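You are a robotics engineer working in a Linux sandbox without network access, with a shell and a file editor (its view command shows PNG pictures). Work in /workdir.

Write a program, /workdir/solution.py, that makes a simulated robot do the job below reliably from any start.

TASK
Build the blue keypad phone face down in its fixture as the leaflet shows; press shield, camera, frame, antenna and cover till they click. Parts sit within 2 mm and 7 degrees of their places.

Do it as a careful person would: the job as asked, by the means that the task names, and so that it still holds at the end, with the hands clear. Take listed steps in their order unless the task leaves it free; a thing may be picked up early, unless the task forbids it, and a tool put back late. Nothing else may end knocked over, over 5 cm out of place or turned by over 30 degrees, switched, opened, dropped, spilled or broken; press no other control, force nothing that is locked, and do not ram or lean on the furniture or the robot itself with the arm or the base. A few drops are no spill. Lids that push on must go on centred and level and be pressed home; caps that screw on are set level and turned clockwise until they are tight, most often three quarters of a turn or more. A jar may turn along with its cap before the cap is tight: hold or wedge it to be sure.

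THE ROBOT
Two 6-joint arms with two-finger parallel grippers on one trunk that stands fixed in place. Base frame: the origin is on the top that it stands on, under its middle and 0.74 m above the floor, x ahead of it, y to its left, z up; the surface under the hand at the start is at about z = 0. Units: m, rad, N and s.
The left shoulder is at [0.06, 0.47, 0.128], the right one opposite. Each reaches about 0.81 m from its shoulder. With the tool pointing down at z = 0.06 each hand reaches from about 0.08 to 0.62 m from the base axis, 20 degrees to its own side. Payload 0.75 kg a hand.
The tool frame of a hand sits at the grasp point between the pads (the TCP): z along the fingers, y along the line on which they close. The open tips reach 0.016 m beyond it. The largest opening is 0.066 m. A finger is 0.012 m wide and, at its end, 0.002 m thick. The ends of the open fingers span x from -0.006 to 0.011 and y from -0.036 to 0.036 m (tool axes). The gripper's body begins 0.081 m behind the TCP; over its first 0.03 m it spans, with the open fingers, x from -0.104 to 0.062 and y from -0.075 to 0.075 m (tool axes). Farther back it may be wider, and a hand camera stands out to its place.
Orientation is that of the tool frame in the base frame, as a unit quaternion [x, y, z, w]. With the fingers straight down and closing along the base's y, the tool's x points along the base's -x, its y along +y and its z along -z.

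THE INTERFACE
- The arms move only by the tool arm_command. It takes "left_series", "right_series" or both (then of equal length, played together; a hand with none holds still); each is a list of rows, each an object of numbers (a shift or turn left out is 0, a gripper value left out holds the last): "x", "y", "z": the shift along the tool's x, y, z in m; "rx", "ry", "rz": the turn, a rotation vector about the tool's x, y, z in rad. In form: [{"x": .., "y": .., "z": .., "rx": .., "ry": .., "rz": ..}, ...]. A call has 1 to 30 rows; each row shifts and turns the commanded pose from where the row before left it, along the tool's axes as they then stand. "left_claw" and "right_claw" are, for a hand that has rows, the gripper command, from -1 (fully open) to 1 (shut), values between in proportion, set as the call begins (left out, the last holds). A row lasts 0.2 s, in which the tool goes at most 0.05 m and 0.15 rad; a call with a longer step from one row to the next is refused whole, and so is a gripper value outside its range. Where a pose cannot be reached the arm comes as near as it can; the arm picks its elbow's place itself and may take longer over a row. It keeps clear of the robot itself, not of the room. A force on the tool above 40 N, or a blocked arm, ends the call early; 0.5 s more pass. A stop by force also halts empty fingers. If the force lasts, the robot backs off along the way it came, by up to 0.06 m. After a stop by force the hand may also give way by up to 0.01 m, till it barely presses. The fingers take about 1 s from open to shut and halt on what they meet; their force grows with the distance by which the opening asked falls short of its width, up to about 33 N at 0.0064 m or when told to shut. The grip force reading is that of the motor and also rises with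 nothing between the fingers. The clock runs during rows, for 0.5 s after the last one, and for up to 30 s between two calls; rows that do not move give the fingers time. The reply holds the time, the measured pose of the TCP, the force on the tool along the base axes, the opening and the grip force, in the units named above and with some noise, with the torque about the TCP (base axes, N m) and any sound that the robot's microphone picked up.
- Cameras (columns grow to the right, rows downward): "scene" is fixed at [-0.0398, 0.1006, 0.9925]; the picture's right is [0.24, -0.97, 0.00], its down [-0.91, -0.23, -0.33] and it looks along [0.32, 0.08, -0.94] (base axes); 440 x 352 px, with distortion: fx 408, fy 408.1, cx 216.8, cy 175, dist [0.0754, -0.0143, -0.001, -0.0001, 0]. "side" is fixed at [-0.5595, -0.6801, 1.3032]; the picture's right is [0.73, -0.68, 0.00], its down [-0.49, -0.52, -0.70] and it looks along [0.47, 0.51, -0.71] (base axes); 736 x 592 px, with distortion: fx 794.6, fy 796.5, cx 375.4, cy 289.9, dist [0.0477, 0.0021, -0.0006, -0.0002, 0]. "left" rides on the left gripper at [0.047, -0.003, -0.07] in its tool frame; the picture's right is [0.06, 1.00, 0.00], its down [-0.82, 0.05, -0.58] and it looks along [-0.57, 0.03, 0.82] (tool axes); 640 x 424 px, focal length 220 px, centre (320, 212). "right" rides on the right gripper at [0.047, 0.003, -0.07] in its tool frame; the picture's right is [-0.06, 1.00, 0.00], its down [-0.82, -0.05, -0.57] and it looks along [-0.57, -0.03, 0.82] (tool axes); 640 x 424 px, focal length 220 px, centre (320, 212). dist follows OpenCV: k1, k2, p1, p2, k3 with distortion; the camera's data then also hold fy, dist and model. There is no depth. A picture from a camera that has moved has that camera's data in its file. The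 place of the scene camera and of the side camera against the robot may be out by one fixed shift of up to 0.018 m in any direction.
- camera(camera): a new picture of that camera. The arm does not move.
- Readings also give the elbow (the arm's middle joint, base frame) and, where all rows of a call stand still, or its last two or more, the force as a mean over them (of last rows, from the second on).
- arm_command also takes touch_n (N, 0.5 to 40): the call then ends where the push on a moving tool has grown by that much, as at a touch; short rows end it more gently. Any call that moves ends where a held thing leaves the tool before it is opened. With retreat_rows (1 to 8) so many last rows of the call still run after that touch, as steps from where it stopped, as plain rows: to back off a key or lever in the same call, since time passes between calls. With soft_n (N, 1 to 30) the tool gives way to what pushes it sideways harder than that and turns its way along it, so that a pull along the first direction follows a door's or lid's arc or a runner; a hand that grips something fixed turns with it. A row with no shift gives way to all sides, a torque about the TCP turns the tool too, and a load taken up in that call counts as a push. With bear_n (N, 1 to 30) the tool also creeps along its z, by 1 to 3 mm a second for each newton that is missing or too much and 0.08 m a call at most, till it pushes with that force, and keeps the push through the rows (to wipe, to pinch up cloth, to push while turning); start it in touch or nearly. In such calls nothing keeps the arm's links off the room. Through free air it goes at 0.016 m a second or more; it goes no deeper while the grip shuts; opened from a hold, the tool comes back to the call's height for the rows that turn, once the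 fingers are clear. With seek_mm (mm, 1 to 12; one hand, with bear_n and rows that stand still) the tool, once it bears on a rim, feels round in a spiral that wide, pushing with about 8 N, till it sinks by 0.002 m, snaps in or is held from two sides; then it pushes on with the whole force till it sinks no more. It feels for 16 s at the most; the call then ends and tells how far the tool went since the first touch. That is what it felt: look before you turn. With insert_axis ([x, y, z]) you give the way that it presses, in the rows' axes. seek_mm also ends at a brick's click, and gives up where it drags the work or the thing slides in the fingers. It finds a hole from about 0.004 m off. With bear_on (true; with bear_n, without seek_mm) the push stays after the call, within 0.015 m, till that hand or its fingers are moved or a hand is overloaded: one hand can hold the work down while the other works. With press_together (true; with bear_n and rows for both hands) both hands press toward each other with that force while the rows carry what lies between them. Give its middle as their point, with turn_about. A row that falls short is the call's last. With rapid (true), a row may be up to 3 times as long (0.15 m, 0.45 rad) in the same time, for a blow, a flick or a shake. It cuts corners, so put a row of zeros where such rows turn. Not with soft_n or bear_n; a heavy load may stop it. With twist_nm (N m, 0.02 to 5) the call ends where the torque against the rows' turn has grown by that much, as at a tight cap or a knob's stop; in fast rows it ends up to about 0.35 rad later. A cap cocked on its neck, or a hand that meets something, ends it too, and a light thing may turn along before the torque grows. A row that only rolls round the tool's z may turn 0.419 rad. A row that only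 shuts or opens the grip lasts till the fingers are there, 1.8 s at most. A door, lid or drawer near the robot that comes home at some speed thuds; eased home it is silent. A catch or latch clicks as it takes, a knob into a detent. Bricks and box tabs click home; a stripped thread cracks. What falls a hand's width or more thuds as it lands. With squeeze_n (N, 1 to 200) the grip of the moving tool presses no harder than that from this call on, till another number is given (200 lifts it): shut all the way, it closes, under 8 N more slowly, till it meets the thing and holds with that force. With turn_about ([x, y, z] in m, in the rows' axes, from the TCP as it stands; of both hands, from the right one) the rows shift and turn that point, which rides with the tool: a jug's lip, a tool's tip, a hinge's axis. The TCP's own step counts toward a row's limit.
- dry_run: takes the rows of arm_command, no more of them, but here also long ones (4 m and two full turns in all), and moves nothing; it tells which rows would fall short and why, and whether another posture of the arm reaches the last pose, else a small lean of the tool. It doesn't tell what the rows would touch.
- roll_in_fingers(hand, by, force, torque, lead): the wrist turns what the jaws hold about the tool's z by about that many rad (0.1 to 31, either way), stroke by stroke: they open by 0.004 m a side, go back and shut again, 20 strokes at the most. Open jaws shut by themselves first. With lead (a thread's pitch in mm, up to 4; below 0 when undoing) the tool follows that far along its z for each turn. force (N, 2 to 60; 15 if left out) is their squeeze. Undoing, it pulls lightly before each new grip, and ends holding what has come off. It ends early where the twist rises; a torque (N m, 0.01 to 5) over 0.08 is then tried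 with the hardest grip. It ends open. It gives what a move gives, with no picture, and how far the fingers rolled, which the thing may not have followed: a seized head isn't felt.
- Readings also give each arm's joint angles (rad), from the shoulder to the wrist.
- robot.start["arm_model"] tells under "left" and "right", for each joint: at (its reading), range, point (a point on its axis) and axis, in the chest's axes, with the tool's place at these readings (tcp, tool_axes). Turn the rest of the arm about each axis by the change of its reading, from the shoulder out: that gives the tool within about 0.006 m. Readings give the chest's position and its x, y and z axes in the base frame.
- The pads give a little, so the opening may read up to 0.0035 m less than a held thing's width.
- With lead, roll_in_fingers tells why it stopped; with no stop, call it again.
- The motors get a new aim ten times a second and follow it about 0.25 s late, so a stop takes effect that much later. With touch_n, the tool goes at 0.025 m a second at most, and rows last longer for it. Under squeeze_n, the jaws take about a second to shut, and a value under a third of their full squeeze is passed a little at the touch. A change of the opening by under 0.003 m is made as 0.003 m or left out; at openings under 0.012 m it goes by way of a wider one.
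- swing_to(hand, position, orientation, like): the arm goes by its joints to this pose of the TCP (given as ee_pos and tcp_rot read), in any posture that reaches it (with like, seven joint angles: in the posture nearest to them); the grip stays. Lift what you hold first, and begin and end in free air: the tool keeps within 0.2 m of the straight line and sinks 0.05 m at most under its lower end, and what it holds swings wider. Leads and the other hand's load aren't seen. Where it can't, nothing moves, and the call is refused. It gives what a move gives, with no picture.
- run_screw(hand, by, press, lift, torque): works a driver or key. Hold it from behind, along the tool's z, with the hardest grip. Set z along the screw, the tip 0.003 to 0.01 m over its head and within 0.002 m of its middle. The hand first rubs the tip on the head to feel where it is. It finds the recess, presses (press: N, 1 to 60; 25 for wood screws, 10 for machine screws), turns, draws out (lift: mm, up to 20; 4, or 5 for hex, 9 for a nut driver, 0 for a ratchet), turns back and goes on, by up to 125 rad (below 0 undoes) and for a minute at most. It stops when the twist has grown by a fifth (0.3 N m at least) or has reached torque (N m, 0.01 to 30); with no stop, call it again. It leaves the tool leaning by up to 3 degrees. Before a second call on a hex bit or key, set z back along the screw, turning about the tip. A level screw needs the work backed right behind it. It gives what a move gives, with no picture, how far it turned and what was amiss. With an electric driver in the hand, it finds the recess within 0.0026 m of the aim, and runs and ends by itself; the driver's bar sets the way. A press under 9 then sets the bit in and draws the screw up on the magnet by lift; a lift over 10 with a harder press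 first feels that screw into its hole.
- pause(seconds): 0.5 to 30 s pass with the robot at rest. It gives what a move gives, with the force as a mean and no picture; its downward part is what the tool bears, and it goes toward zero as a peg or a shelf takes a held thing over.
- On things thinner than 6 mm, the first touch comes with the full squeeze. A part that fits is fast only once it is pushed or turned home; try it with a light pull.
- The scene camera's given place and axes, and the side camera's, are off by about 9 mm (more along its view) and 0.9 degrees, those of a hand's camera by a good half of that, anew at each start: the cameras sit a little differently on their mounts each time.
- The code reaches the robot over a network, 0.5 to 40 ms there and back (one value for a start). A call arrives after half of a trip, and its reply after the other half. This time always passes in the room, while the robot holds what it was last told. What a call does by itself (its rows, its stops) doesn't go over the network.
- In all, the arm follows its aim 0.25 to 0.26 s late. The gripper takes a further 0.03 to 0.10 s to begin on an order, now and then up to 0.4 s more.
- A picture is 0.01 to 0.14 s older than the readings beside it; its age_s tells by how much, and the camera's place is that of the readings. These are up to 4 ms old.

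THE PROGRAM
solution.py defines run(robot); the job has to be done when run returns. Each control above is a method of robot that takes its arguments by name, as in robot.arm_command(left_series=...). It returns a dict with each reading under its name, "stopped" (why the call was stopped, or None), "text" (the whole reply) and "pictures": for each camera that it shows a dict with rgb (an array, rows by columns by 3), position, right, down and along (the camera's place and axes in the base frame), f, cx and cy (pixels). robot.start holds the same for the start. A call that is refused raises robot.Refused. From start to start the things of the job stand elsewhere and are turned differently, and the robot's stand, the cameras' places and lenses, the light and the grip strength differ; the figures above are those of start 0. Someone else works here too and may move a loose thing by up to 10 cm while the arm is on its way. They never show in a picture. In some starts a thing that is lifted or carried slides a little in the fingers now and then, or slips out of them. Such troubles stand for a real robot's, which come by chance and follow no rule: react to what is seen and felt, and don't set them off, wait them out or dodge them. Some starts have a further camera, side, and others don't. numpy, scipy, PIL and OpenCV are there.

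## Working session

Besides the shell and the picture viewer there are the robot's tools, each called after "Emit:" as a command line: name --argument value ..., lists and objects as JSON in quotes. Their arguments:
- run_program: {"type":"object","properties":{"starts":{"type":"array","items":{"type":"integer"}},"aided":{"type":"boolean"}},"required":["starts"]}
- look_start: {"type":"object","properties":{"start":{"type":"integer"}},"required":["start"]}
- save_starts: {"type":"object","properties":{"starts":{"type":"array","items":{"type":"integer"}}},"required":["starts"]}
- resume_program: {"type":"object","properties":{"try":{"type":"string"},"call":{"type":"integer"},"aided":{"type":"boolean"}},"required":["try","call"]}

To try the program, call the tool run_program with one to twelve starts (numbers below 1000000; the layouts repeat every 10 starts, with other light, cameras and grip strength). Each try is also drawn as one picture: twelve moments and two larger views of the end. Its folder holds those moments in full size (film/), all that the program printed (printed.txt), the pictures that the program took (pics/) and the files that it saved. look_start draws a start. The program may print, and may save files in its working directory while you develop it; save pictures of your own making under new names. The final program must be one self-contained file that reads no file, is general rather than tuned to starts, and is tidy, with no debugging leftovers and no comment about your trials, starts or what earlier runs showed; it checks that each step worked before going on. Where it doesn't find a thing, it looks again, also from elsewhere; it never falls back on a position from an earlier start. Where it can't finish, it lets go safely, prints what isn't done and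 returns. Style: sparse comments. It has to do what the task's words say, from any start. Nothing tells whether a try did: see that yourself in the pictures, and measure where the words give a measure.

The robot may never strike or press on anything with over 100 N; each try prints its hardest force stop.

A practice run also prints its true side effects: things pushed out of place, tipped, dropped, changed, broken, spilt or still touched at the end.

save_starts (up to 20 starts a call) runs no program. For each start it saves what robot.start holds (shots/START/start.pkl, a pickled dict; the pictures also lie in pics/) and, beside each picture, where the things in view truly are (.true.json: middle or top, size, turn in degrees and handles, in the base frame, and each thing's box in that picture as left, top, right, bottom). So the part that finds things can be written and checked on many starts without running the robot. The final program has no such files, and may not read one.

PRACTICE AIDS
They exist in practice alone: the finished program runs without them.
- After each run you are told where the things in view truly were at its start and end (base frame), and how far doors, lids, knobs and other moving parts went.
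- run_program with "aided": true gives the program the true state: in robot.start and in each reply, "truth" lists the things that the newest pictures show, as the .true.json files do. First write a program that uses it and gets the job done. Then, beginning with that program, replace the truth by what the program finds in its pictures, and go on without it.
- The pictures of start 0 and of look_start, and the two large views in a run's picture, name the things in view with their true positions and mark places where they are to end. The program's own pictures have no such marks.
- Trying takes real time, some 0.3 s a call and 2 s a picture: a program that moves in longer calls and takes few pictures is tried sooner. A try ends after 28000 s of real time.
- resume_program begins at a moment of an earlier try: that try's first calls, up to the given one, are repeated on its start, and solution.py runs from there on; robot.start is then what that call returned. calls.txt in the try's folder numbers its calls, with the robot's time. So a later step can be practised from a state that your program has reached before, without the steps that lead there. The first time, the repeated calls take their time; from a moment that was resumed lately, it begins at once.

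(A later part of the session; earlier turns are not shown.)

Emit:
run_program --starts '[2,3,7,1,4,6]' --aided true

```text
start 2: the program ran to its end; ended at 633 s after 403 calls; force stops 0; side effects: none; picture: runs/020_start2/film.png
truly, at the start (base frame, m): front shell middle [0.231, 0.444, 0.018], turned -89.0 degrees; green main board middle [0.315, 0.442, 0.015], turned -93.0 degrees; display module middle [0.159, -0.067, 0.015], turned -74.0 degrees; key sheet middle [0.18, -0.156, 0.016], turned -80.0 degrees; earpiece middle [0.222, -0.038, 0.015], turned -77.0 degrees; microphone middle [0.232, -0.081, 0.015], turned -77.0 degrees; ringer speaker middle [0.281, -0.028, 0.016], turned -77.0 degrees; vibration motor middle [0.294, -0.083, 0.016], turned -77.0 degrees; torch lamp middle [0.305, -0.131, 0.016], turned -77.0 degrees; white battery middle [0.369, -0.098, 0.016], turned -74.0 degrees; shield can middle [0.243, -0.129, 0.015], turned -73.0 degrees; camera module middle [0.254, -0.176, 0.018], turned -77.0 degrees; inner frame middle [0.399, 0.441, 0.011], turned -90.0 degrees; antenna block middle [0.349, -0.012, 0.016], turned -80.0 degrees; back cover middle [0.483, 0.439, 0.011], turned -92.0 degrees; parts board middle [0.27, -0.094, 0.007], turned -77.0 degrees
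truly, at the end (base frame, m): front shell middle [0.31, 0.17, 0.013], turned -90.0 degrees; green main board middle [0.315, 0.442, 0.015], turned -93.0 degrees; display module middle [0.309, 0.139, 0.012], turned -90.0 degrees; key sheet middle [0.31, 0.196, 0.011], turned -90.0 degrees; earpiece middle [0.309, 0.11, 0.013], turned -86.0 degrees; microphone middle [0.31, 0.229, 0.012], turned -90.0 degrees; ringer speaker middle [0.283, -0.027, 0.016], turned -77.0 degrees; vibration motor middle [0.296, -0.081, 0.016], turned -77.0 degrees; torch lamp middle [0.306, -0.13, 0.016], turned -77.0 degrees; white battery middle [0.374, -0.094, 0.016], turned -75.0 degrees; shield can middle [0.244, -0.128, 0.015], turned -73.0 degrees; camera module middle [0.255, -0.175, 0.018], turned -77.0 degrees; inner frame middle [0.399, 0.441, 0.011], turned -90.0 degrees; antenna block middle [0.352, -0.012, 0.016], turned -80.0 degrees; back cover middle [0.483, 0.439, 0.011], turned -92.0 degrees; brown mailer left wall top middle [0.308, -0.387, 0.002], turned to 0.0 degrees (shut 90.0, open 0.0)
truly, parts that move: brown mailer left wall top turns from 90 (shut) to 0 (open) degrees: 0 at the start, 0 to 0 on the way, 0 at the end; brown mailer left front ear turns from 90 (shut) to 0 (open) degrees: -0 at the start, -0 to -0 on the way, -0 at the end
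the fingers did not close on the earpiece: looking for it
the earpiece is not where it was: looking for it
the earpiece is not where it was: looking for it
the fingers did not close on the earpiece: looking for it
the earpiece is not where it was: looking for it
the earpiece is not where it was: looking for it
the earpiece is not where it was: looking for it
the fingers did not close on the earpiece: looking for it
Stopped: the earpiece could not be seated.
Not fitted: earpiece, main board, shield, camera, inner frame, torch, motor, ringer, battery, antenna, back cover.

start 3: the program ran to its end; ended at 805 s after 581 calls; force stops 0; side effects: none; picture: runs/020_start3/film.png
truly, at the start (base frame, m): front shell middle [0.22, 0.403, 0.018], turned -103.0 degrees; green main board middle [0.301, 0.381, 0.015], turned -107.0 degrees; display module middle [0.231, 0.047, 0.015], turned -113.0 degrees; key sheet middle [0.19, -0.036, 0.016], turned -119.0 degrees; earpiece middle [0.298, 0.03, 0.015], turned -116.0 degrees; microphone middle [0.279, -0.01, 0.015], turned -116.0 degrees; ringer speaker middle [0.35, 0.0, 0.016], turned -116.0 degrees; vibration motor middle [0.326, -0.051, 0.016], turned -116.0 degrees; torch lamp middle [0.304, -0.096, 0.016], turned -116.0 degrees; white battery middle [0.375, -0.11, 0.016], turned -113.0 degrees; shield can middle [0.257, -0.055, 0.015], turned -112.0 degrees; camera module middle [0.236, -0.098, 0.018], turned -116.0 degrees; inner frame middle [0.382, 0.359, 0.011], turned -104.0 degrees; antenna block middle [0.413, -0.031, 0.016], turned -119.0 degrees; back cover middle [0.463, 0.338, 0.011], turned -106.0 degrees; parts board middle [0.3, -0.045, 0.007], turned -116.0 degrees
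truly, at the end (base frame, m): front shell middle [0.31, 0.17, 0.013], turned -90.0 degrees; green main board middle [0.31, 0.171, 0.016], turned -90.0 degrees; display module middle [0.31, 0.141, 0.012], turned -90.0 degrees; key sheet middle [0.309, 0.197, 0.011], turned -90.0 degrees; earpiece middle [0.31, 0.112, 0.012], turned -90.0 degrees; microphone middle [0.31, 0.231, 0.012], turned -90.0 degrees; ringer speaker middle [0.297, 0.141, 0.023], turned -90.0 degrees; vibration motor middle [0.323, 0.142, 0.022], turned -88.0 degrees; torch lamp middle [0.325, 0.113, 0.023], turned -90.0 degrees; white battery middle [0.31, 0.187, 0.023], turned -90.0 degrees; shield can middle [0.31, 0.155, 0.017], turned -90.0 degrees; camera module middle [0.31, 0.122, 0.021], turned -90.0 degrees; inner frame middle [0.31, 0.17, 0.018], turned -90.0 degrees; antenna block middle [0.31, 0.227, 0.023], turned -90.0 degrees; back cover middle [0.31, 0.17, 0.025], turned -90.0 degrees; brown mailer left wall top middle [0.308, -0.387, 0.002], turned to 0.0 degrees (shut 90.0, open 0.0)
truly, parts that move: brown mailer left wall top turns from 90 (shut) to 0 (open) degrees: 0 at the start, 0 to 0 on the way, 0 at the end; brown mailer left front ear turns from 90 (shut) to 0 (open) degrees: -0 at the start, -0 to -0 on the way, -0 at the end
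the key sheet slipped out of the fingers: looking for it
the camera is not where it was: looking for it
The phone is built.

start 7: the program ran to its end; ended at 679 s after 447 calls; force stops 0; side effects: none; picture: runs/020_start7/film.png
truly, at the start (base frame, m): front shell middle [0.22, 0.421, 0.018], turned -89.0 degrees; green main board middle [0.304, 0.42, 0.015], turned -93.0 degrees; display module middle [0.179, -0.046, 0.015], turned -90.0 degrees; key sheet middle [0.174, -0.138, 0.016], turned -96.0 degrees; earpiece middle [0.248, -0.036, 0.015], turned -93.0 degrees; microphone middle [0.245, -0.08, 0.015], turned -93.0 degrees; ringer speaker middle [0.307, -0.043, 0.016], turned -93.0 degrees; vibration motor middle [0.304, -0.099, 0.016], turned -93.0 degrees; torch lamp middle [0.302, -0.149, 0.016], turned -93.0 degrees; white battery middle [0.373, -0.135, 0.016], turned -90.0 degrees; shield can middle [0.243, -0.13, 0.015], turned -89.0 degrees; camera module middle [0.24, -0.178, 0.018], turned -93.0 degrees; inner frame middle [0.388, 0.419, 0.011], turned -90.0 degrees; antenna block middle [0.377, -0.047, 0.016], turned -96.0 degrees; back cover middle [0.472, 0.418, 0.011], turned -92.0 degrees; parts board middle [0.278, -0.104, 0.007], turned -93.0 degrees
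truly, at the end (base frame, m): front shell middle [0.31, 0.17, 0.013], turned -90.0 degrees; green main board middle [0.309, 0.171, 0.016], turned -90.0 degrees; display module middle [0.31, 0.141, 0.012], turned -90.0 degrees; key sheet middle [0.309, 0.197, 0.011], turned -90.0 degrees; earpiece middle [0.31, 0.112, 0.012], turned -90.0 degrees; microphone middle [0.31, 0.23, 0.012], turned -90.0 degrees; ringer speaker middle [0.307, -0.043, 0.016], turned -93.0 degrees; vibration motor middle [0.304, -0.099, 0.016], turned -93.0 degrees; torch lamp middle [0.302, -0.149, 0.016], turned -93.0 degrees; white battery middle [0.373, -0.135, 0.016], turned -90.0 degrees; shield can middle [0.309, 0.155, 0.017], turned -90.0 degrees; camera module middle [0.31, 0.124, 0.023], turned -96.0 degrees; inner frame middle [0.388, 0.419, 0.011], turned -90.0 degrees; antenna block middle [0.377, -0.047, 0.016], turned -96.0 degrees; back cover middle [0.472, 0.418, 0.011], turned -92.0 degrees; brown mailer left wall top middle [0.308, -0.387, 0.002], turned to 0.0 degrees (shut 90.0, open 0.0)
truly, parts that move: brown mailer left wall top turns from 90 (shut) to 0 (open) degrees: 0 at the start, 0 to 0 on the way, 0 at the end; brown mailer left inner wall turns from 90 (shut) to 0 (open) degrees: 0 at the start, 0 to 0 on the way, 0 at the end
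the camera is not where it was: looking for it
the camera is not where it was: looking for it
the camera is not where it was: looking for it
Stopped: the camera was not found lying right way up.
Not fitted: camera, inner frame, torch, motor, ringer, battery, antenna, back cover.

start 1: the program ran to its end; ended at 217 s after 143 calls; force stops 0; side effects: none; picture: runs/020_start1/film.png
truly, at the start (base frame, m): front shell middle [0.211, 0.334, 0.018], turned -67.0 degrees; green main board middle [0.289, 0.365, 0.015], turned -71.0 degrees; display module middle [0.226, -0.075, 0.015], turned -57.0 degrees; key sheet middle [0.272, -0.154, 0.016], turned -63.0 degrees; earpiece middle [0.278, -0.029, 0.015], turned -60.0 degrees; microphone middle [0.3, -0.067, 0.015], turned -60.0 degrees; ringer speaker middle [0.332, -0.002, 0.016], turned -60.0 degrees; vibration motor middle [0.36, -0.051, 0.016], turned -60.0 degrees; torch lamp middle [0.385, -0.094, 0.016], turned -60.0 degrees; white battery middle [0.437, -0.043, 0.016], turned -57.0 degrees; shield can middle [0.325, -0.11, 0.015], turned -56.0 degrees; camera module middle [0.349, -0.152, 0.018], turned -60.0 degrees; inner frame middle [0.367, 0.395, 0.011], turned -68.0 degrees; antenna block middle [0.393, 0.033, 0.016], turned -63.0 degrees; back cover middle [0.446, 0.425, 0.011], turned -70.0 degrees; parts board middle [0.34, -0.069, 0.007], turned -60.0 degrees
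truly, at the end (base frame, m): front shell middle [0.31, 0.17, 0.013], turned -90.0 degrees; green main board middle [0.289, 0.365, 0.015], turned -71.0 degrees; display module middle [0.311, 0.137, 0.013], turned -86.0 degrees; key sheet middle [0.272, -0.154, 0.016], turned -63.0 degrees; earpiece middle [0.278, -0.029, 0.015], turned -60.0 degrees; microphone middle [0.3, -0.067, 0.015], turned -60.0 degrees; ringer speaker middle [0.332, -0.002, 0.016], turned -60.0 degrees; vibration motor middle [0.36, -0.051, 0.016], turned -60.0 degrees; torch lamp middle [0.385, -0.094, 0.016], turned -60.0 degrees; white battery middle [0.437, -0.043, 0.016], turned -57.0 degrees; shield can middle [0.325, -0.11, 0.015], turned -56.0 degrees; camera module middle [0.349, -0.152, 0.018], turned -60.0 degrees; inner frame middle [0.367, 0.395, 0.011], turned -68.0 degrees; antenna block middle [0.393, 0.033, 0.016], turned -63.0 degrees; back cover middle [0.446, 0.425, 0.011], turned -70.0 degrees; brown mailer left wall top middle [0.308, -0.387, 0.002], turned to 0.0 degrees (shut 90.0, open 0.0)
truly, parts that move: brown mailer left wall top turns from 90 (shut) to 0 (open) degrees: 0 at the start, 0 to 0 on the way, 0 at the end; brown mailer left front ear turns from 90 (shut) to 0 (open) degrees: -0 at the start, -0 to -0 on the way, -0 at the end
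the fingers did not close on the display: looking for it
Stopped: the display was not found lying right way up.
Not fitted: display, key sheet, microphone, earpiece, main board, shield, camera, inner frame, torch, motor, ringer, battery, antenna, back cover.

start 4: the program ran to its end; ended at 970 s after 711 calls; force stops 0; side effects: none; picture: runs/020_start4/film.png
truly, at the start (base frame, m): front shell middle [0.231, 0.371, 0.018], turned -83.0 degrees; green main board middle [0.315, 0.379, 0.015], turned -87.0 degrees; display module middle [0.227, -0.057, 0.015], turned -82.0 degrees; key sheet middle [0.235, -0.149, 0.016], turned -88.0 degrees; earpiece middle [0.293, -0.037, 0.015], turned -85.0 degrees; microphone middle [0.297, -0.081, 0.015], turned -85.0 degrees; ringer speaker middle [0.353, -0.035, 0.016], turned -85.0 degrees; vibration motor middle [0.359, -0.091, 0.016], turned -85.0 degrees; torch lamp middle [0.363, -0.141, 0.016], turned -85.0 degrees; white battery middle [0.431, -0.117, 0.016], turned -82.0 degrees; shield can middle [0.302, -0.13, 0.015], turned -81.0 degrees; camera module middle [0.306, -0.178, 0.018], turned -85.0 degrees; inner frame middle [0.398, 0.387, 0.011], turned -84.0 degrees; antenna block middle [0.423, -0.029, 0.016], turned -88.0 degrees; back cover middle [0.482, 0.395, 0.011], turned -86.0 degrees; parts board middle [0.333, -0.099, 0.007], turned -85.0 degrees
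truly, at the end (base frame, m): front shell middle [0.31, 0.17, 0.013], turned -90.0 degrees; green main board middle [0.309, 0.17, 0.016], turned -90.0 degrees; display module middle [0.309, 0.14, 0.012], turned -90.0 degrees; key sheet middle [0.309, 0.196, 0.011], turned -90.0 degrees; earpiece middle [0.309, 0.111, 0.012], turned -90.0 degrees; microphone middle [0.309, 0.23, 0.012], turned -90.0 degrees; ringer speaker middle [0.297, 0.141, 0.023], turned -88.0 degrees; vibration motor middle [0.324, 0.141, 0.022], turned -81.0 degrees; torch lamp middle [0.326, 0.112, 0.023], turned -91.0 degrees; white battery middle [0.309, 0.187, 0.023], turned -90.0 degrees; shield can middle [0.309, 0.154, 0.017], turned -90.0 degrees; camera module middle [0.309, 0.121, 0.021], turned -90.0 degrees; inner frame middle [0.31, 0.17, 0.018], turned -90.0 degrees; antenna block middle [0.31, 0.227, 0.023], turned -90.0 degrees; back cover middle [0.31, 0.17, 0.025], turned -90.0 degrees; brown mailer left wall top middle [0.308, -0.387, 0.002], turned to 0.0 degrees (shut 90.0, open 0.0)
truly, parts that move: brown mailer left wall top turns from 90 (shut) to 0 (open) degrees: 0 at the start, 0 to 0 on the way, 0 at the end
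The phone is built.

start 6: the program ran to its end; ended at 810 s after 570 calls; force stops 0; side effects: none; picture: runs/020_start6/film.png
truly, at the start (base frame, m): front shell middle [0.219, 0.4, 0.018], turned -98.0 degrees; green main board middle [0.302, 0.385, 0.015], turned -102.0 degrees; display module middle [0.169, 0.027, 0.015], turned -108.0 degrees; key sheet middle [0.136, -0.058, 0.016], turned -114.0 degrees; earpiece middle [0.238, 0.016, 0.015], turned -111.0 degrees; microphone middle [0.221, -0.025, 0.015], turned -111.0 degrees; ringer speaker middle [0.292, -0.01, 0.016], turned -111.0 degrees; vibration motor middle [0.271, -0.062, 0.016], turned -111.0 degrees; torch lamp middle [0.253, -0.109, 0.016], turned -111.0 degrees; white battery middle [0.325, -0.117, 0.016], turned -108.0 degrees; shield can middle [0.203, -0.072, 0.015], turned -107.0 degrees; camera module middle [0.186, -0.117, 0.018], turned -111.0 degrees; inner frame middle [0.384, 0.37, 0.011], turned -99.0 degrees; antenna block middle [0.357, -0.036, 0.016], turned -114.0 degrees; back cover middle [0.467, 0.355, 0.011], turned -101.0 degrees; parts board middle [0.245, -0.058, 0.007], turned -111.0 degrees
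truly, at the end (base frame, m): front shell middle [0.31, 0.17, 0.013], turned -90.0 degrees; green main board middle [0.311, 0.171, 0.016], turned -90.0 degrees; display module middle [0.31, 0.141, 0.012], turned -90.0 degrees; key sheet middle [0.31, 0.196, 0.011], turned -90.0 degrees; earpiece middle [0.31, 0.111, 0.012], turned -90.0 degrees; microphone middle [0.31, 0.231, 0.012], turned -90.0 degrees; ringer speaker middle [0.453, -0.078, 0.003], turned -129.0 degrees; vibration motor middle [0.181, -0.406, 0.003], turned -45.0 degrees; torch lamp middle [0.327, 0.113, 0.023], turned -90.0 degrees; white battery middle [0.4, -0.064, 0.011], turned -133.0 degrees; shield can middle [0.311, 0.155, 0.017], turned -90.0 degrees; camera module middle [0.311, 0.122, 0.021], turned -89.0 degrees; inner frame middle [0.31, 0.17, 0.018], turned -90.0 degrees; antenna block middle [0.368, 0.006, 0.024], turned 61.0 degrees; back cover middle [0.467, 0.355, 0.011], turned -101.0 degrees; brown mailer left wall top middle [0.308, -0.387, 0.002], turned to -0.0 degrees (shut 90.0, open 0.0)
truly, parts that move: brown mailer left wall top turns from 90 (shut) to 0 (open) degrees: 0 at the start, 0 to 0 on the way, -0 at the end
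the motor is not where it was: looking for it
the motor is not in its seat: looking for it
the motor is not in its seat: looking for it
the motor slipped out of the fingers: looking for it
the motor slipped out of the fingers: looking for it
Stopped: the motor was not found lying right way up.
Not fitted: motor, ringer, battery, antenna, back cover.
```

```bash
cd /workdir; ls; ls runs | tail -30; wc -l src/*.py; head -30 /tmp/top.txt
```

```text
M.pkl
PS.pkl
V.pkl
bundle.py
dev.py
ds.py
e1.py
e2.py
e3.py
e4.py
e5.py
e6.py
e7.py
ed.py
geo.py
kin.py
lab.py
lg.sh
m0.py
m1.py
mk.sh
mont.py
mount0.pkl
ovs.py
pics
plot.py
rp.py
runs
shots
sm.py
small.py
solution.py
src
start0
t1.py
t10.py
t11.py
t12.py
t13.py
t14.py
t15.py
t16.py
t17.py
t18.py
t19.py
t2.py
t20.py
t21.py
t22.py
t23.py
t24.py
t25.py
t26.py
t27.py
t28.py
t3.py
t4.py
t5.py
t6.py
t7.py
t8.py
t9.py
tools.py
v
vis.py
x1.py
x2.py
z_dev.py
008_start0
008_start16
008_start2
009_start16
009_start2
010_start0
011_start0
011_start2
012_start2
013_start2
014_start0
014_start2
014_start7
015_start0
015_start7
016_start0
016_start7
017_start2
017_start3
017_start5
017_start7
018_start5
018_start7
019_start5
020_start1
020_start2
020_start3
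020_start4
020_start6
020_start7
   86 src/a_geometry.py
  103 src/b_world.py
   49 src/c_shapes.py
  184 src/d_models.py
  279 src/e_vision.py
  159 src/f_arm.py
  390 src/g_task.py
 1250 total
%Cpu(s): 97.8 us,  0.0 sy,  0.0 ni,  0.0 id,  0.0 wa,  0.0 hi,  0.0 si,  2.2 st 
MiB Mem :   3984.7 total,   3318.2 free,    583.2 used,    308.9 buff/cache     
 5549 agent     20   0  410900 106008  53356 R  47.3   2.6   0:02.75 python3.13
 5566 agent     20   0  409332 104472  53476 R  47.3   2.6   0:01.11 python3.13
 5569 agent     20   0  410908 106184  53536 R  47.3   2.6   0:01.63 python3.13
 5573 agent     20   0  409272 104256  53332 R  47.3   2.6   0:00.92 python3.13
%Cpu(s): 46.3 us,  0.0 sy,  0.0 ni, 48.8 id,  0.0 wa,  0.0 hi,  0.0 si,  4.9 st 
MiB Mem :   3984.7 total,   3005.5 free,    858.3 used,    346.6 buff/cache     
 5549 agent     20   0  523584 147496  55504 R  94.1   3.6   0:04.97 python3.13
    1 root      10 -10   73744  20140   9900 S   0.0   0.5   1:30.83 process_a+
    2 root      20   0       0      0      0 S   0.0   0.0   0:00.00 kthreadd
    3 root      20   0       0      0      0 S   0.0   0.0   0:00.00 pool_work+
%Cpu(s):100.0 us,  0.0 sy,  0.0 ni,  0.0 id,  0.0 wa,  0.0 hi,  0.0 si,  0.0 st 
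MiB Mem :   3984.7 total,   2919.0 free,    926.4 used,    365.0 buff/cache     
 5586 agent     20   0  526220 149688  55924 R  97.1   3.7   0:09.60 python3.13
 5597 agent     20   0  527448 150924  55940 R  92.3   3.7   0:07.96 python3.13
 5570 agent     20   0   19252  15540   8744 S   4.9   0.4   0:00.23 python3.13
 5573 agent     20   0  526460 149740  55660 S   4.9   3.7   0:11.94 python3.13
%Cpu(s):  0.0 us,  0.0 sy,  0.0 ni, 97.5 id,  0.0 wa,  0.0 hi,  0.0 si,  2.5 st 
MiB Mem :   3984.7 total,   2924.4 free,    895.2 used,    391.1 buff/cache     
 4328 root      20   0       0      0      0 I   4.9   0.0   0:13.81 kdamond.0
 5610 agent     20   0    8484   5596   3332 R   4.9   0.1   0:00.01 top
    1 root      10 -10   73304  19796   9900 S   0.0   0.5   1:31.33 process_a+
    2 root      20   0       0      0      0 S   0.0   0.0   0:00.00 kthreadd
%Cpu(s): 14.3 us,  7.1 sy,  0.0 ni, 31.0 id,  0.0 wa,  0.0 hi,  0.0 si, 47.6 st 
MiB Mem :   3984.7 total,   2859.3 free,    939.0 used,    412.7 buff/cache     
 5573 agent     20   0  494888 118268  55724 R  33.2   2.9   0:17.06 python3.13
 5586 agent     20   0  526944 150536  55988 S   4.7   3.7   0:16.56 python3.13
    1 root      10 -10   73596  20120   9900 S   0.0   0.5   1:31.66 process_a+
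    2 root      20   0       0      0      0 S   0.0   0.0   0:00.00 kthreadd
```

```bash
cd /workdir; cat src/g_task.py
```

```text
# ---------------------------------------------------------------- the job

PARK = {'left': frame(330, 340, 150, -45), 'right': frame(260, -390, 140, 60)}
GOOD = 0.42                                             # share of edges that match when a thing is there
NARROW, WIDE = (5, 3.5, 2.5), (12, 8, 5, 3.5, 2.5)      # how far edges are sought in each round of a fit, pixels
STAGE = frame(*KIT[1].stored)                           # the display's stand, where the right hand passes parts on
PROUD = 0.8                                             # how high a part stands before it has clicked


def viewpoint(point, yaw, distance, pitch=0.0, roll=0.0):
    """The fingertips' pose from which the hand camera has the point in plain view."""
    in_view = frame(47 - 0.2 * distance, 0, 0.98 * distance - 70)
    return frame(*point, yaw) @ tilted(pitch, roll) @ DOWN @ inv(in_view) @ TIP


class Part(Body):
    def __init__(self, world, kind, board):
        super().__init__(world, board, frame(*kind.stored), (0.3, 0.3, 0.1, 0.1, 0.1, 0.5), Shape(kind.model))
        self.kind, self.width, self.placed = kind, 0.0, False

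    def loosen_by(self, *sigma):
        self.loosen(np.multiply(sigma, (1, 1, 1, 1, 1, self.kind.turns > 0)))

    def lying(self):
        pose = self.pose()
        return pose if lean(pose) > 4 else frame(*pose[:3, 3], heading(pose))

    def distance(self, pose):
        """How far the part's corners lie from where they would with that pose."""
        corners = np.c_[rect(0, 0, *2 * self.shape.half), np.full(4, self.shape.top / 2)]
        return norm(moved(self.pose(), corners) - moved(pose, corners), axis=1).max()


class Job:
    def __init__(self, robot):
        self.world = world = World()
        self.left, self.right = Arm(robot, world, 'left'), Arm(robot, world, 'right')
        lying = (50, 50, 1.5, 0.15, 0.15, 30)
        self.fixture = Body(world, None, frame(z=7.5), lying, Shape(fixture_model(), MAT))
        self.boards = {'large': Body(world, None, frame(z=6), lying),
                       'small': Body(world, None, frame(z=6), lying, Shape(stands_model('small')))}
        self.parts = {kind.name: Part(world, kind, self.boards[kind.board]) for kind in KIT}
        self.found, self.covered = {self.left.tool, self.right.tool}, set()

    def seat_of(self, part):
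        """The holder, and the pose in it at which the part comes to rest when let go."""
        return self.parts.get(part.kind.holder, self.fixture), raised(frame(*part.kind.seat), PROUD * bool(part.kind.press))

    def take_turn(self, arm):
        other = self.right if arm is self.left else self.left
        if norm(other.tips()[:2, 3] - PARK[other.name][:2, 3]) > 30:
            other.travel(PARK[other.name])

    # ------------------------------------------------------------ looking

    def located(self, body):
        return body in self.found or body.parent is not None and self.located(body.parent)

    def in_view(self, picture):
        bodies = [self.fixture, self.boards['small'], *self.parts.values()]
        return [body for body in bodies if body not in self.covered and self.located(body)
                and picture.shows(body) and norm(picture.seen_pose(body)[:3, 3]) < 240 + 4 * body.shape.radius]

    def update(self, picture, reaches=NARROW):
        picture.arm.assume(picture.reading)
        bodies = self.in_view(picture)
        for part in self.parts.values():
            part.match, part.seen = 0.0, 0
        if bodies:
            fit(picture, bodies, reaches)

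    def agree(self, pictures, part, reaches=NARROW):
        """Fits the pictures; notes on the part how well it matches in all of them."""
        matched = seen = 0
        for picture in pictures:
            self.update(picture, reaches)
            matched, seen = matched + part.match * part.seen, seen + part.seen
        part.match, part.seen = matched / (seen + 2), seen
        return part.match

    def follow(self, pictures, part, slip):
        """Fits the pictures with the part where it should be, or shifted by about slip if that matches clearly better."""
        match = self.agree(pictures, part)
        still = self.world.snapshot()
        part.loosen_by(*slip)
        self.agree(pictures, part, WIDE[:-1])
        if self.agree(pictures, part, WIDE[-1:]) < match + 0.04 + 0.3 / np.sqrt(part.seen + 1):
            self.world.restore(still)
            part.match = match

    def views(self, point, distance, angles, turn=0):
        """Pictures of a point, one for each pitch and roll from which a hand can look at it."""
        point = np.array([np.clip(point[0], 150, 455), *point[1:]])
        arms, pictures = (self.left, self.right) if point[1] > -30 else (self.right, self.left), []
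        for pitch, roll in angles:
            options = ((arm, viewpoint(point, turn - 70 * arm.side, distance, pitch + more, roll))
                       for more in (0, 18) for arm in arms)
            arm, pose = next((option for option in options if option[0].reaches(option[1])), (None, None))
            if arm:
                self.take_turn(arm)
                arm.travel(pose)
                if arm.opening < 55:
                    arm.grip(66)
                pictures.append(arm.picture())
        return pictures

    def side_views(self, part):
        return self.views(moved(part.pose(), (0, 0, part.shape.top)), 115 + 0.7 * part.shape.radius, [(0, -18), (0, 18)])

    def discover(self, picture, body, middle):
        """Searches the table round a point for the fixture or a stocked board."""
        if body is self.fixture:
            shape, group = Shape(fixture_model(), PLATE), [body]
        else:
            name = next(name for name, board in self.boards.items() if board is body)
            shape = Shape(stocked_model(name))
            group = [part for part in self.parts.values() if part.parent is body] + [body] * bool(body.shape)
        level, arm = body.state[2, 3], picture.arm
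        arm.assume(picture.reading)
        errors = (0,) if arm.camera.doubt(None)[2] < 4 else (-14, 0, 14)
        options = sorted((c for error in errors for c in candidates(picture, frame(*middle, level + error), shape, 190, 180, 2)),
                         key=lambda c: -c[0])
        before, results = self.world.snapshot(), []
        for _, pose in options[:3]:
            body.put(None, raised(pose, level - pose[2, 3]), body.sigma)
            self.world.measure(body.against(arm.camera)[:3], (0, 0, pose[2, 3] - level), (2, 2, 7))
            self.world.measure(body.against(arm.camera)[5:], [0], [0.04])
            fit(picture, group, (10, 7, 5, 3.5, 2.5))
            seen = sum(member.seen for member in group)
            results.append((sum(member.match * member.seen for member in group) / (seen + 25), self.world.snapshot()))
            self.world.restore(before)
        score, best = max(results, key=lambda result: result[0], default=(0, None))
        if score > GOOD:
            self.world.restore(best)
            self.found.add(body)
        return score > GOOD

    def survey(self, arm, body, spots, yaw):
        for spot in spots:
            arm.travel(viewpoint((*spot, 0), yaw, 290), 150)
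            if self.discover(arm.picture(), body, spot):
                return
        raise Trouble('the fixture or a parts board was not found')

    def calibrate(self, arm, target, yaw):
        """Views from several sides tell the errors of the arm's readings and of its camera's place."""
        pictures, doubts = [], self.world.P.copy()
        views = [(0, 210, 0, 0, 66), (45, 170, 12, 0, 66), (25, 140, -20, 18, 45), (-45, 150, -15, -5, 25), (-25, 135, 18, -18, 66)]
        for turn, distance, pitch, roll, opening in views:
            pose = viewpoint(target, yaw + turn, distance, pitch, roll)
            if arm.reaches(pose):
                arm.grip(opening)
                arm.travel(pose)
                picture = arm.picture()
                self.update(picture, (20, 13, 8, 5, 3.5, 2.5) if len(pictures) < 3 else (10, 7, 4, 2.5))
                pictures.append(picture)
        self.world.P = doubts
        for picture in pictures:
            self.update(picture)
        for picture in pictures:
            fit(picture, [arm.tool], (10, 6, 4, 2.5), finger_edges)
        return pictures

    def begin(self):
        left, right, fixture, small = self.left, self.right, self.fixture, self.boards['small']
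        right.travel(PARK['right'], 200)
        self.survey(left, fixture, [(310, 170), (310, 60), (310, 290), (430, 170), (220, 170)], -90)
        pictures = self.calibrate(left, fixture.pose()[:3, 3], -90)
        if sum(picture.redness(fixture, (81, 0, 0)) - picture.redness(fixture, (-81, 0, 0)) for picture in pictures) < 0:
            fixture.turn(180)
        self.survey(left, self.boards['large'], [(350, 390), (350, 290), (350, 490)], -90)
        self.take_turn(right)
        self.survey(right, small, [(280, -70), (280, -170), (200, 0), (380, -70)], 90)
        self.calibrate(right, small.pose()[:3, 3] - (20, 20, 0), 75)

    # ------------------------------------------------------------ finding a part that was moved or has fallen

    def suppose(self, part, pose, picture):
        self.covered.discard(part)
        part.put(None, pose, np.zeros(6))
        part.loosen_by(4, 4, 6, 6, 6, 7)
        self.agree([picture], part, (8, 5, 4, 2.5))
        return part.match * part.seen / (part.seen + 6)

    def sightings(self, part, picture, middle):
        """Places in the picture where the part may lie, each with its score."""
        self.update(picture)
        holder, seat = self.seat_of(part)
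        seat = holder.pose() @ seat
        levels = [7] + [seat[2, 3] + 3] * bool(norm(seat[:2, 3] - middle) < 170 and seat[2, 3] > 11)
        turn = 180 / part.kind.turns if part.kind.turns else 0
        alike = [other.pose()[:2, 3] for other in self.parts.values()
                 if other not in self.covered and 0.6 < other.shape.radius / part.shape.radius < 1.7 and other.shape.radius < 40]
        before, results = self.world.snapshot(), []
        for level in levels:
            for _, pose in candidates(picture, frame(*middle, level, heading(seat)), part.shape, 140, turn, 5):
                score = self.suppose(part, pose, picture)
                if all(norm(place - part.pose()[:2, 3]) > 7 for place in alike):
                    results.append((score, pose, picture))
                self.world.restore(before)
                self.covered.add(part)
        return results

    def confirm(self, part, pose, picture):
        self.suppose(part, pose, picture)
        pictures = self.side_views(part)
        self.agree(pictures, part, WIDE)
        if self.agree(pictures + [picture], part) < GOOD:
            self.covered.add(part)
            return False
        tilt = np.cross(inv(part.pose())[:3, 2], (0, 0, 1))[:2]
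        if lean(part.pose()) < 1 + 40 / part.shape.radius:
            self.world.measure(part.against(None)[3:5], -tilt, [0.003, 0.003])
        return True

    def seek(self, part):
        """Looks round the part's last known place, then farther off and from other sides."""
        last, distance = part.pose()[:2, 3], 125 + 1.5 * part.shape.radius
        part.attach(None)
        self.found.add(part)
        self.covered.add(part)
        for turn in (0, 65, -50):
            ahead = frame(yaw=turn + (-70 if last[1] > -30 else 70))[:2, 0]
            seen = []
            for step, pitch in ((0, 0), (-0.6, 0), (0.6, 22)):
                middle = last + step * distance * ahead
                for picture in self.views((*middle, 7), distance, [(pitch, 0)], turn):
                    seen += self.sightings(part, picture, (last + middle) / 2)
                seen.sort(key=lambda sighting: -sighting[0])
                if seen and seen[0][0] > 0.6:
                    break
            if any(self.confirm(part, pose, picture) for score, pose, picture in seen[:3] if score > 0.33):
                return
        raise Trouble(f'the {part.kind.name} was not found lying right way up')

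    # ------------------------------------------------------------ handling

    def choose(self, part):
        """An arm, a fingertip pose on the part that it can reach, as upright as may be, and the tips' lowest z."""
        far = part.kind.board == 'small' and norm((self.boards['small'].pose() @ STAGE - part.pose())[:2, 3]) > 25
        arms = (self.left, self.right) if far else (self.left,)
        for pitch in (0, 7, -12, 14, -24, 21):
            for arm in arms:
                for x, height, yaw, floor in part.kind.grips:
                    yaw += 180 * (abs(wrapped(heading(part.pose()) + yaw + 60 * arm.side)) > 90)
                    rise = 4 * abs(np.sin(np.radians(pitch)))
                    grasp = frame(x * (arm is self.left), 0, height + rise, yaw) @ tilted(pitch)
                    if arm.reaches(part.lying() @ grasp):
                        return arm, grasp, floor + rise
        raise Trouble(f'the {part.kind.name} is out of reach')

    def watch(self, arm):
        """Sees whether the held part has slid between the pads."""
        part = arm.held
        free = 1 - np.abs((inv(part.state) @ TIP)[:2, 1])
        slip = np.r_[0.2 + 2.3 * free, 2, 5 - 4.5 * free, 0.7]
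        part.loosen_by(*0.06 * slip)
        self.follow([arm.picture()], part, slip)

    def pick(self, arm, part, grasp, least):
        self.take_turn(arm)
        across = grasp[:3, 1]
        part.width = 2 * np.abs(part.shape.low @ across).max()
        over = lambda height: raised(part.lying() @ grasp, height)
        clear = part.shape.top - grasp[2, 3] + 3
        arm.grip(min(part.width + 10, 66))
        arm.travel(over(clear + 20))
        part.loosen_by(0.7, 0.7, 0.05, 0.1, 0.1, 1)
        if self.agree([arm.picture()], part, WIDE) > least:
            arm.settle(over(clear + 3), 1.6, 2)
            self.agree([arm.picture()], part)
        if part.match < least:
            raise Mishap(f'the {part.kind.name} is not where it was')
        if not arm.settle(over(0), 0.9, 0.6):
            arm.go(raised(arm.tips(), -0.3))
        arm.grip(0)
        if abs(arm.opening + 0.7 - part.width) > 2:
            arm.grip(min(max(arm.opening, part.width) + 4, 66))
            raise Mishap(f'the fingers did not close on the {part.kind.name}')
        arm.assume(arm.reading)
        part.loosen_by(*(0.3 + 1.7 * np.abs(across[:2])), 0.25, *(0.7 - 0.3 * np.abs(across[:2])), 5)
        part.attach(arm.tool)
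        tips, H = inv(part.state) @ TIP, part.against(arm.tool)
        self.world.measure(np.array([across @ H[:3], H[5]]), [across @ tips[:3, 3], np.radians(wrapped(heading(tips), 90))],
                           [0.25, 0.01])
        arm.held = part
        arm.go(raised(arm.tips(), 20), step=8)
        self.watch(arm)

    def place(self, arm, holder, seat, floor, tolerance):
        part = arm.held
        over = lambda height: raised(holder.pose() @ seat, height) @ inv(part.state) @ TIP
        lowest = lambda: max(floor - (seat @ inv(part.state) @ TIP)[2, 3], 0)
        hover = lambda: max(part.kind.guides, lowest()) + 1.3
        arm.travel(over(hover() + 10), 42)
        self.watch(arm)
        for _ in range(4):
            arm.settle(over(hover()), tolerance, 0.5 + tolerance)
            self.watch(arm)
            if arm.miss(over(hover()), tolerance, 0.5 + tolerance) < 1.4:
                break
        arm.go(over(lowest() - 0.6), step=1.5)
        arm.held = None
        arm.grip(part.width + 2.6)
        part.put(holder, seat, np.zeros(6))
        part.loosen_by(*(tolerance * np.array([0.6, 0.6, 0.3, 0.5, 0.5, 2])))
        arm.go(raised(arm.tips(), 22), step=6)

    def seated(self, part):
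        """Looks from two sides whether the part sits in its seat."""
        holder, seat = self.seat_of(part)
        pictures = self.side_views(part)
        part.put(holder, seat, np.zeros(6))
        part.loosen_by(0.3, 0.3, 0.2, 0.3, 0.3, 1)
        self.follow(pictures, part, (2, 2, 1.5, *np.full(3, 1 + 60 / part.shape.radius)))
        if part.match < GOOD:
            raise Mishap(f'the {part.kind.name} is not in its seat')
        return part.distance(holder.pose() @ seat) < 1.4

    def press(self, part, clicks):
        """Presses ever harder with the shut fingers till the part clicks."""
        arm = self.left
        for point in (part.kind.press * 2)[:3]:
            if arm.clicks > clicks:
                break
            over = lambda height: frame(*moved(part.pose(), point) + (0, 0, height), heading(part.pose()))
            arm.grip(0)
            arm.travel(over(14))
            self.update(arm.picture())
            arm.settle(over(2.5), 0.9, 1.2)
            arm.go(over(0), step=1.5)
            for force in (7, 13, 19, 25, 31, 37):
                if not arm.push(force) or arm.clicks > clicks or arm.tips()[2, 3] < over(-4)[2, 3]:
                    break
            arm.go(over(0), over(22), step=8)
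        if arm.clicks > clicks:
            part.state = raised(part.state, part.kind.seat[2] - part.state[2, 3])
            part.loosen_by(0.2, 0.2, 0.3, 0.1, 0.1, 0.2)
        return arm.clicks > clicks

    def install(self, part):
        holder, seat = self.seat_of(part)
        clicks, least = self.left.clicks, 0.45
        for _ in range(9):
            try:
                if part.distance(holder.pose() @ seat) < 6 and self.seated(part):
                    if not part.kind.press or self.press(part, clicks):
                        part.placed = True
                        self.covered |= {self.parts[name] for name in part.kind.hides}
                        return
                arm, grasp, floor = self.choose(part)
                self.pick(arm, part, grasp, least)
                if arm is self.left:
                    clicks = arm.clicks
                    self.place(arm, holder, seat, floor, 0.55)
                else:
                    self.place(arm, self.boards['small'], STAGE, 0, 1.5)
            except Mishap as mishap:
                print(f'{mishap}: looking for it')
                self.left.held = self.right.held = None
                self.seek(part)
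                least = 0.27
        raise Trouble(f'the {part.kind.name} could not be seated')

    def withdraw(self):
        """Sets down what a hand still holds, and takes both hands clear."""
        for arm in (self.left, self.right):
            if arm.held:
                height, arm.held = arm.held.pose()[2, 3], None
                arm.send([dict(z=0.002)] * max(int(height / 2), 1), touch_n=6)
                arm.grip(66)
            arm.travel(PARK[arm.name])
            arm.grip(66)


def run(robot):
    job = Job(robot)
    try:
        job.begin()
        for part in job.parts.values():
            job.install(part)
    except (Trouble, robot.Refused) as trouble:
        print(f'Stopped: {trouble}.')
    try:
        job.withdraw()
    except (Trouble, robot.Refused) as trouble:
        print(f'The hands could not be taken clear: {trouble}.')
    missing = [name for name, part in job.parts.items() if not part.placed]
    print('Not fitted: ' + ', '.join(missing) + '.' if missing else 'The phone is built.')
```

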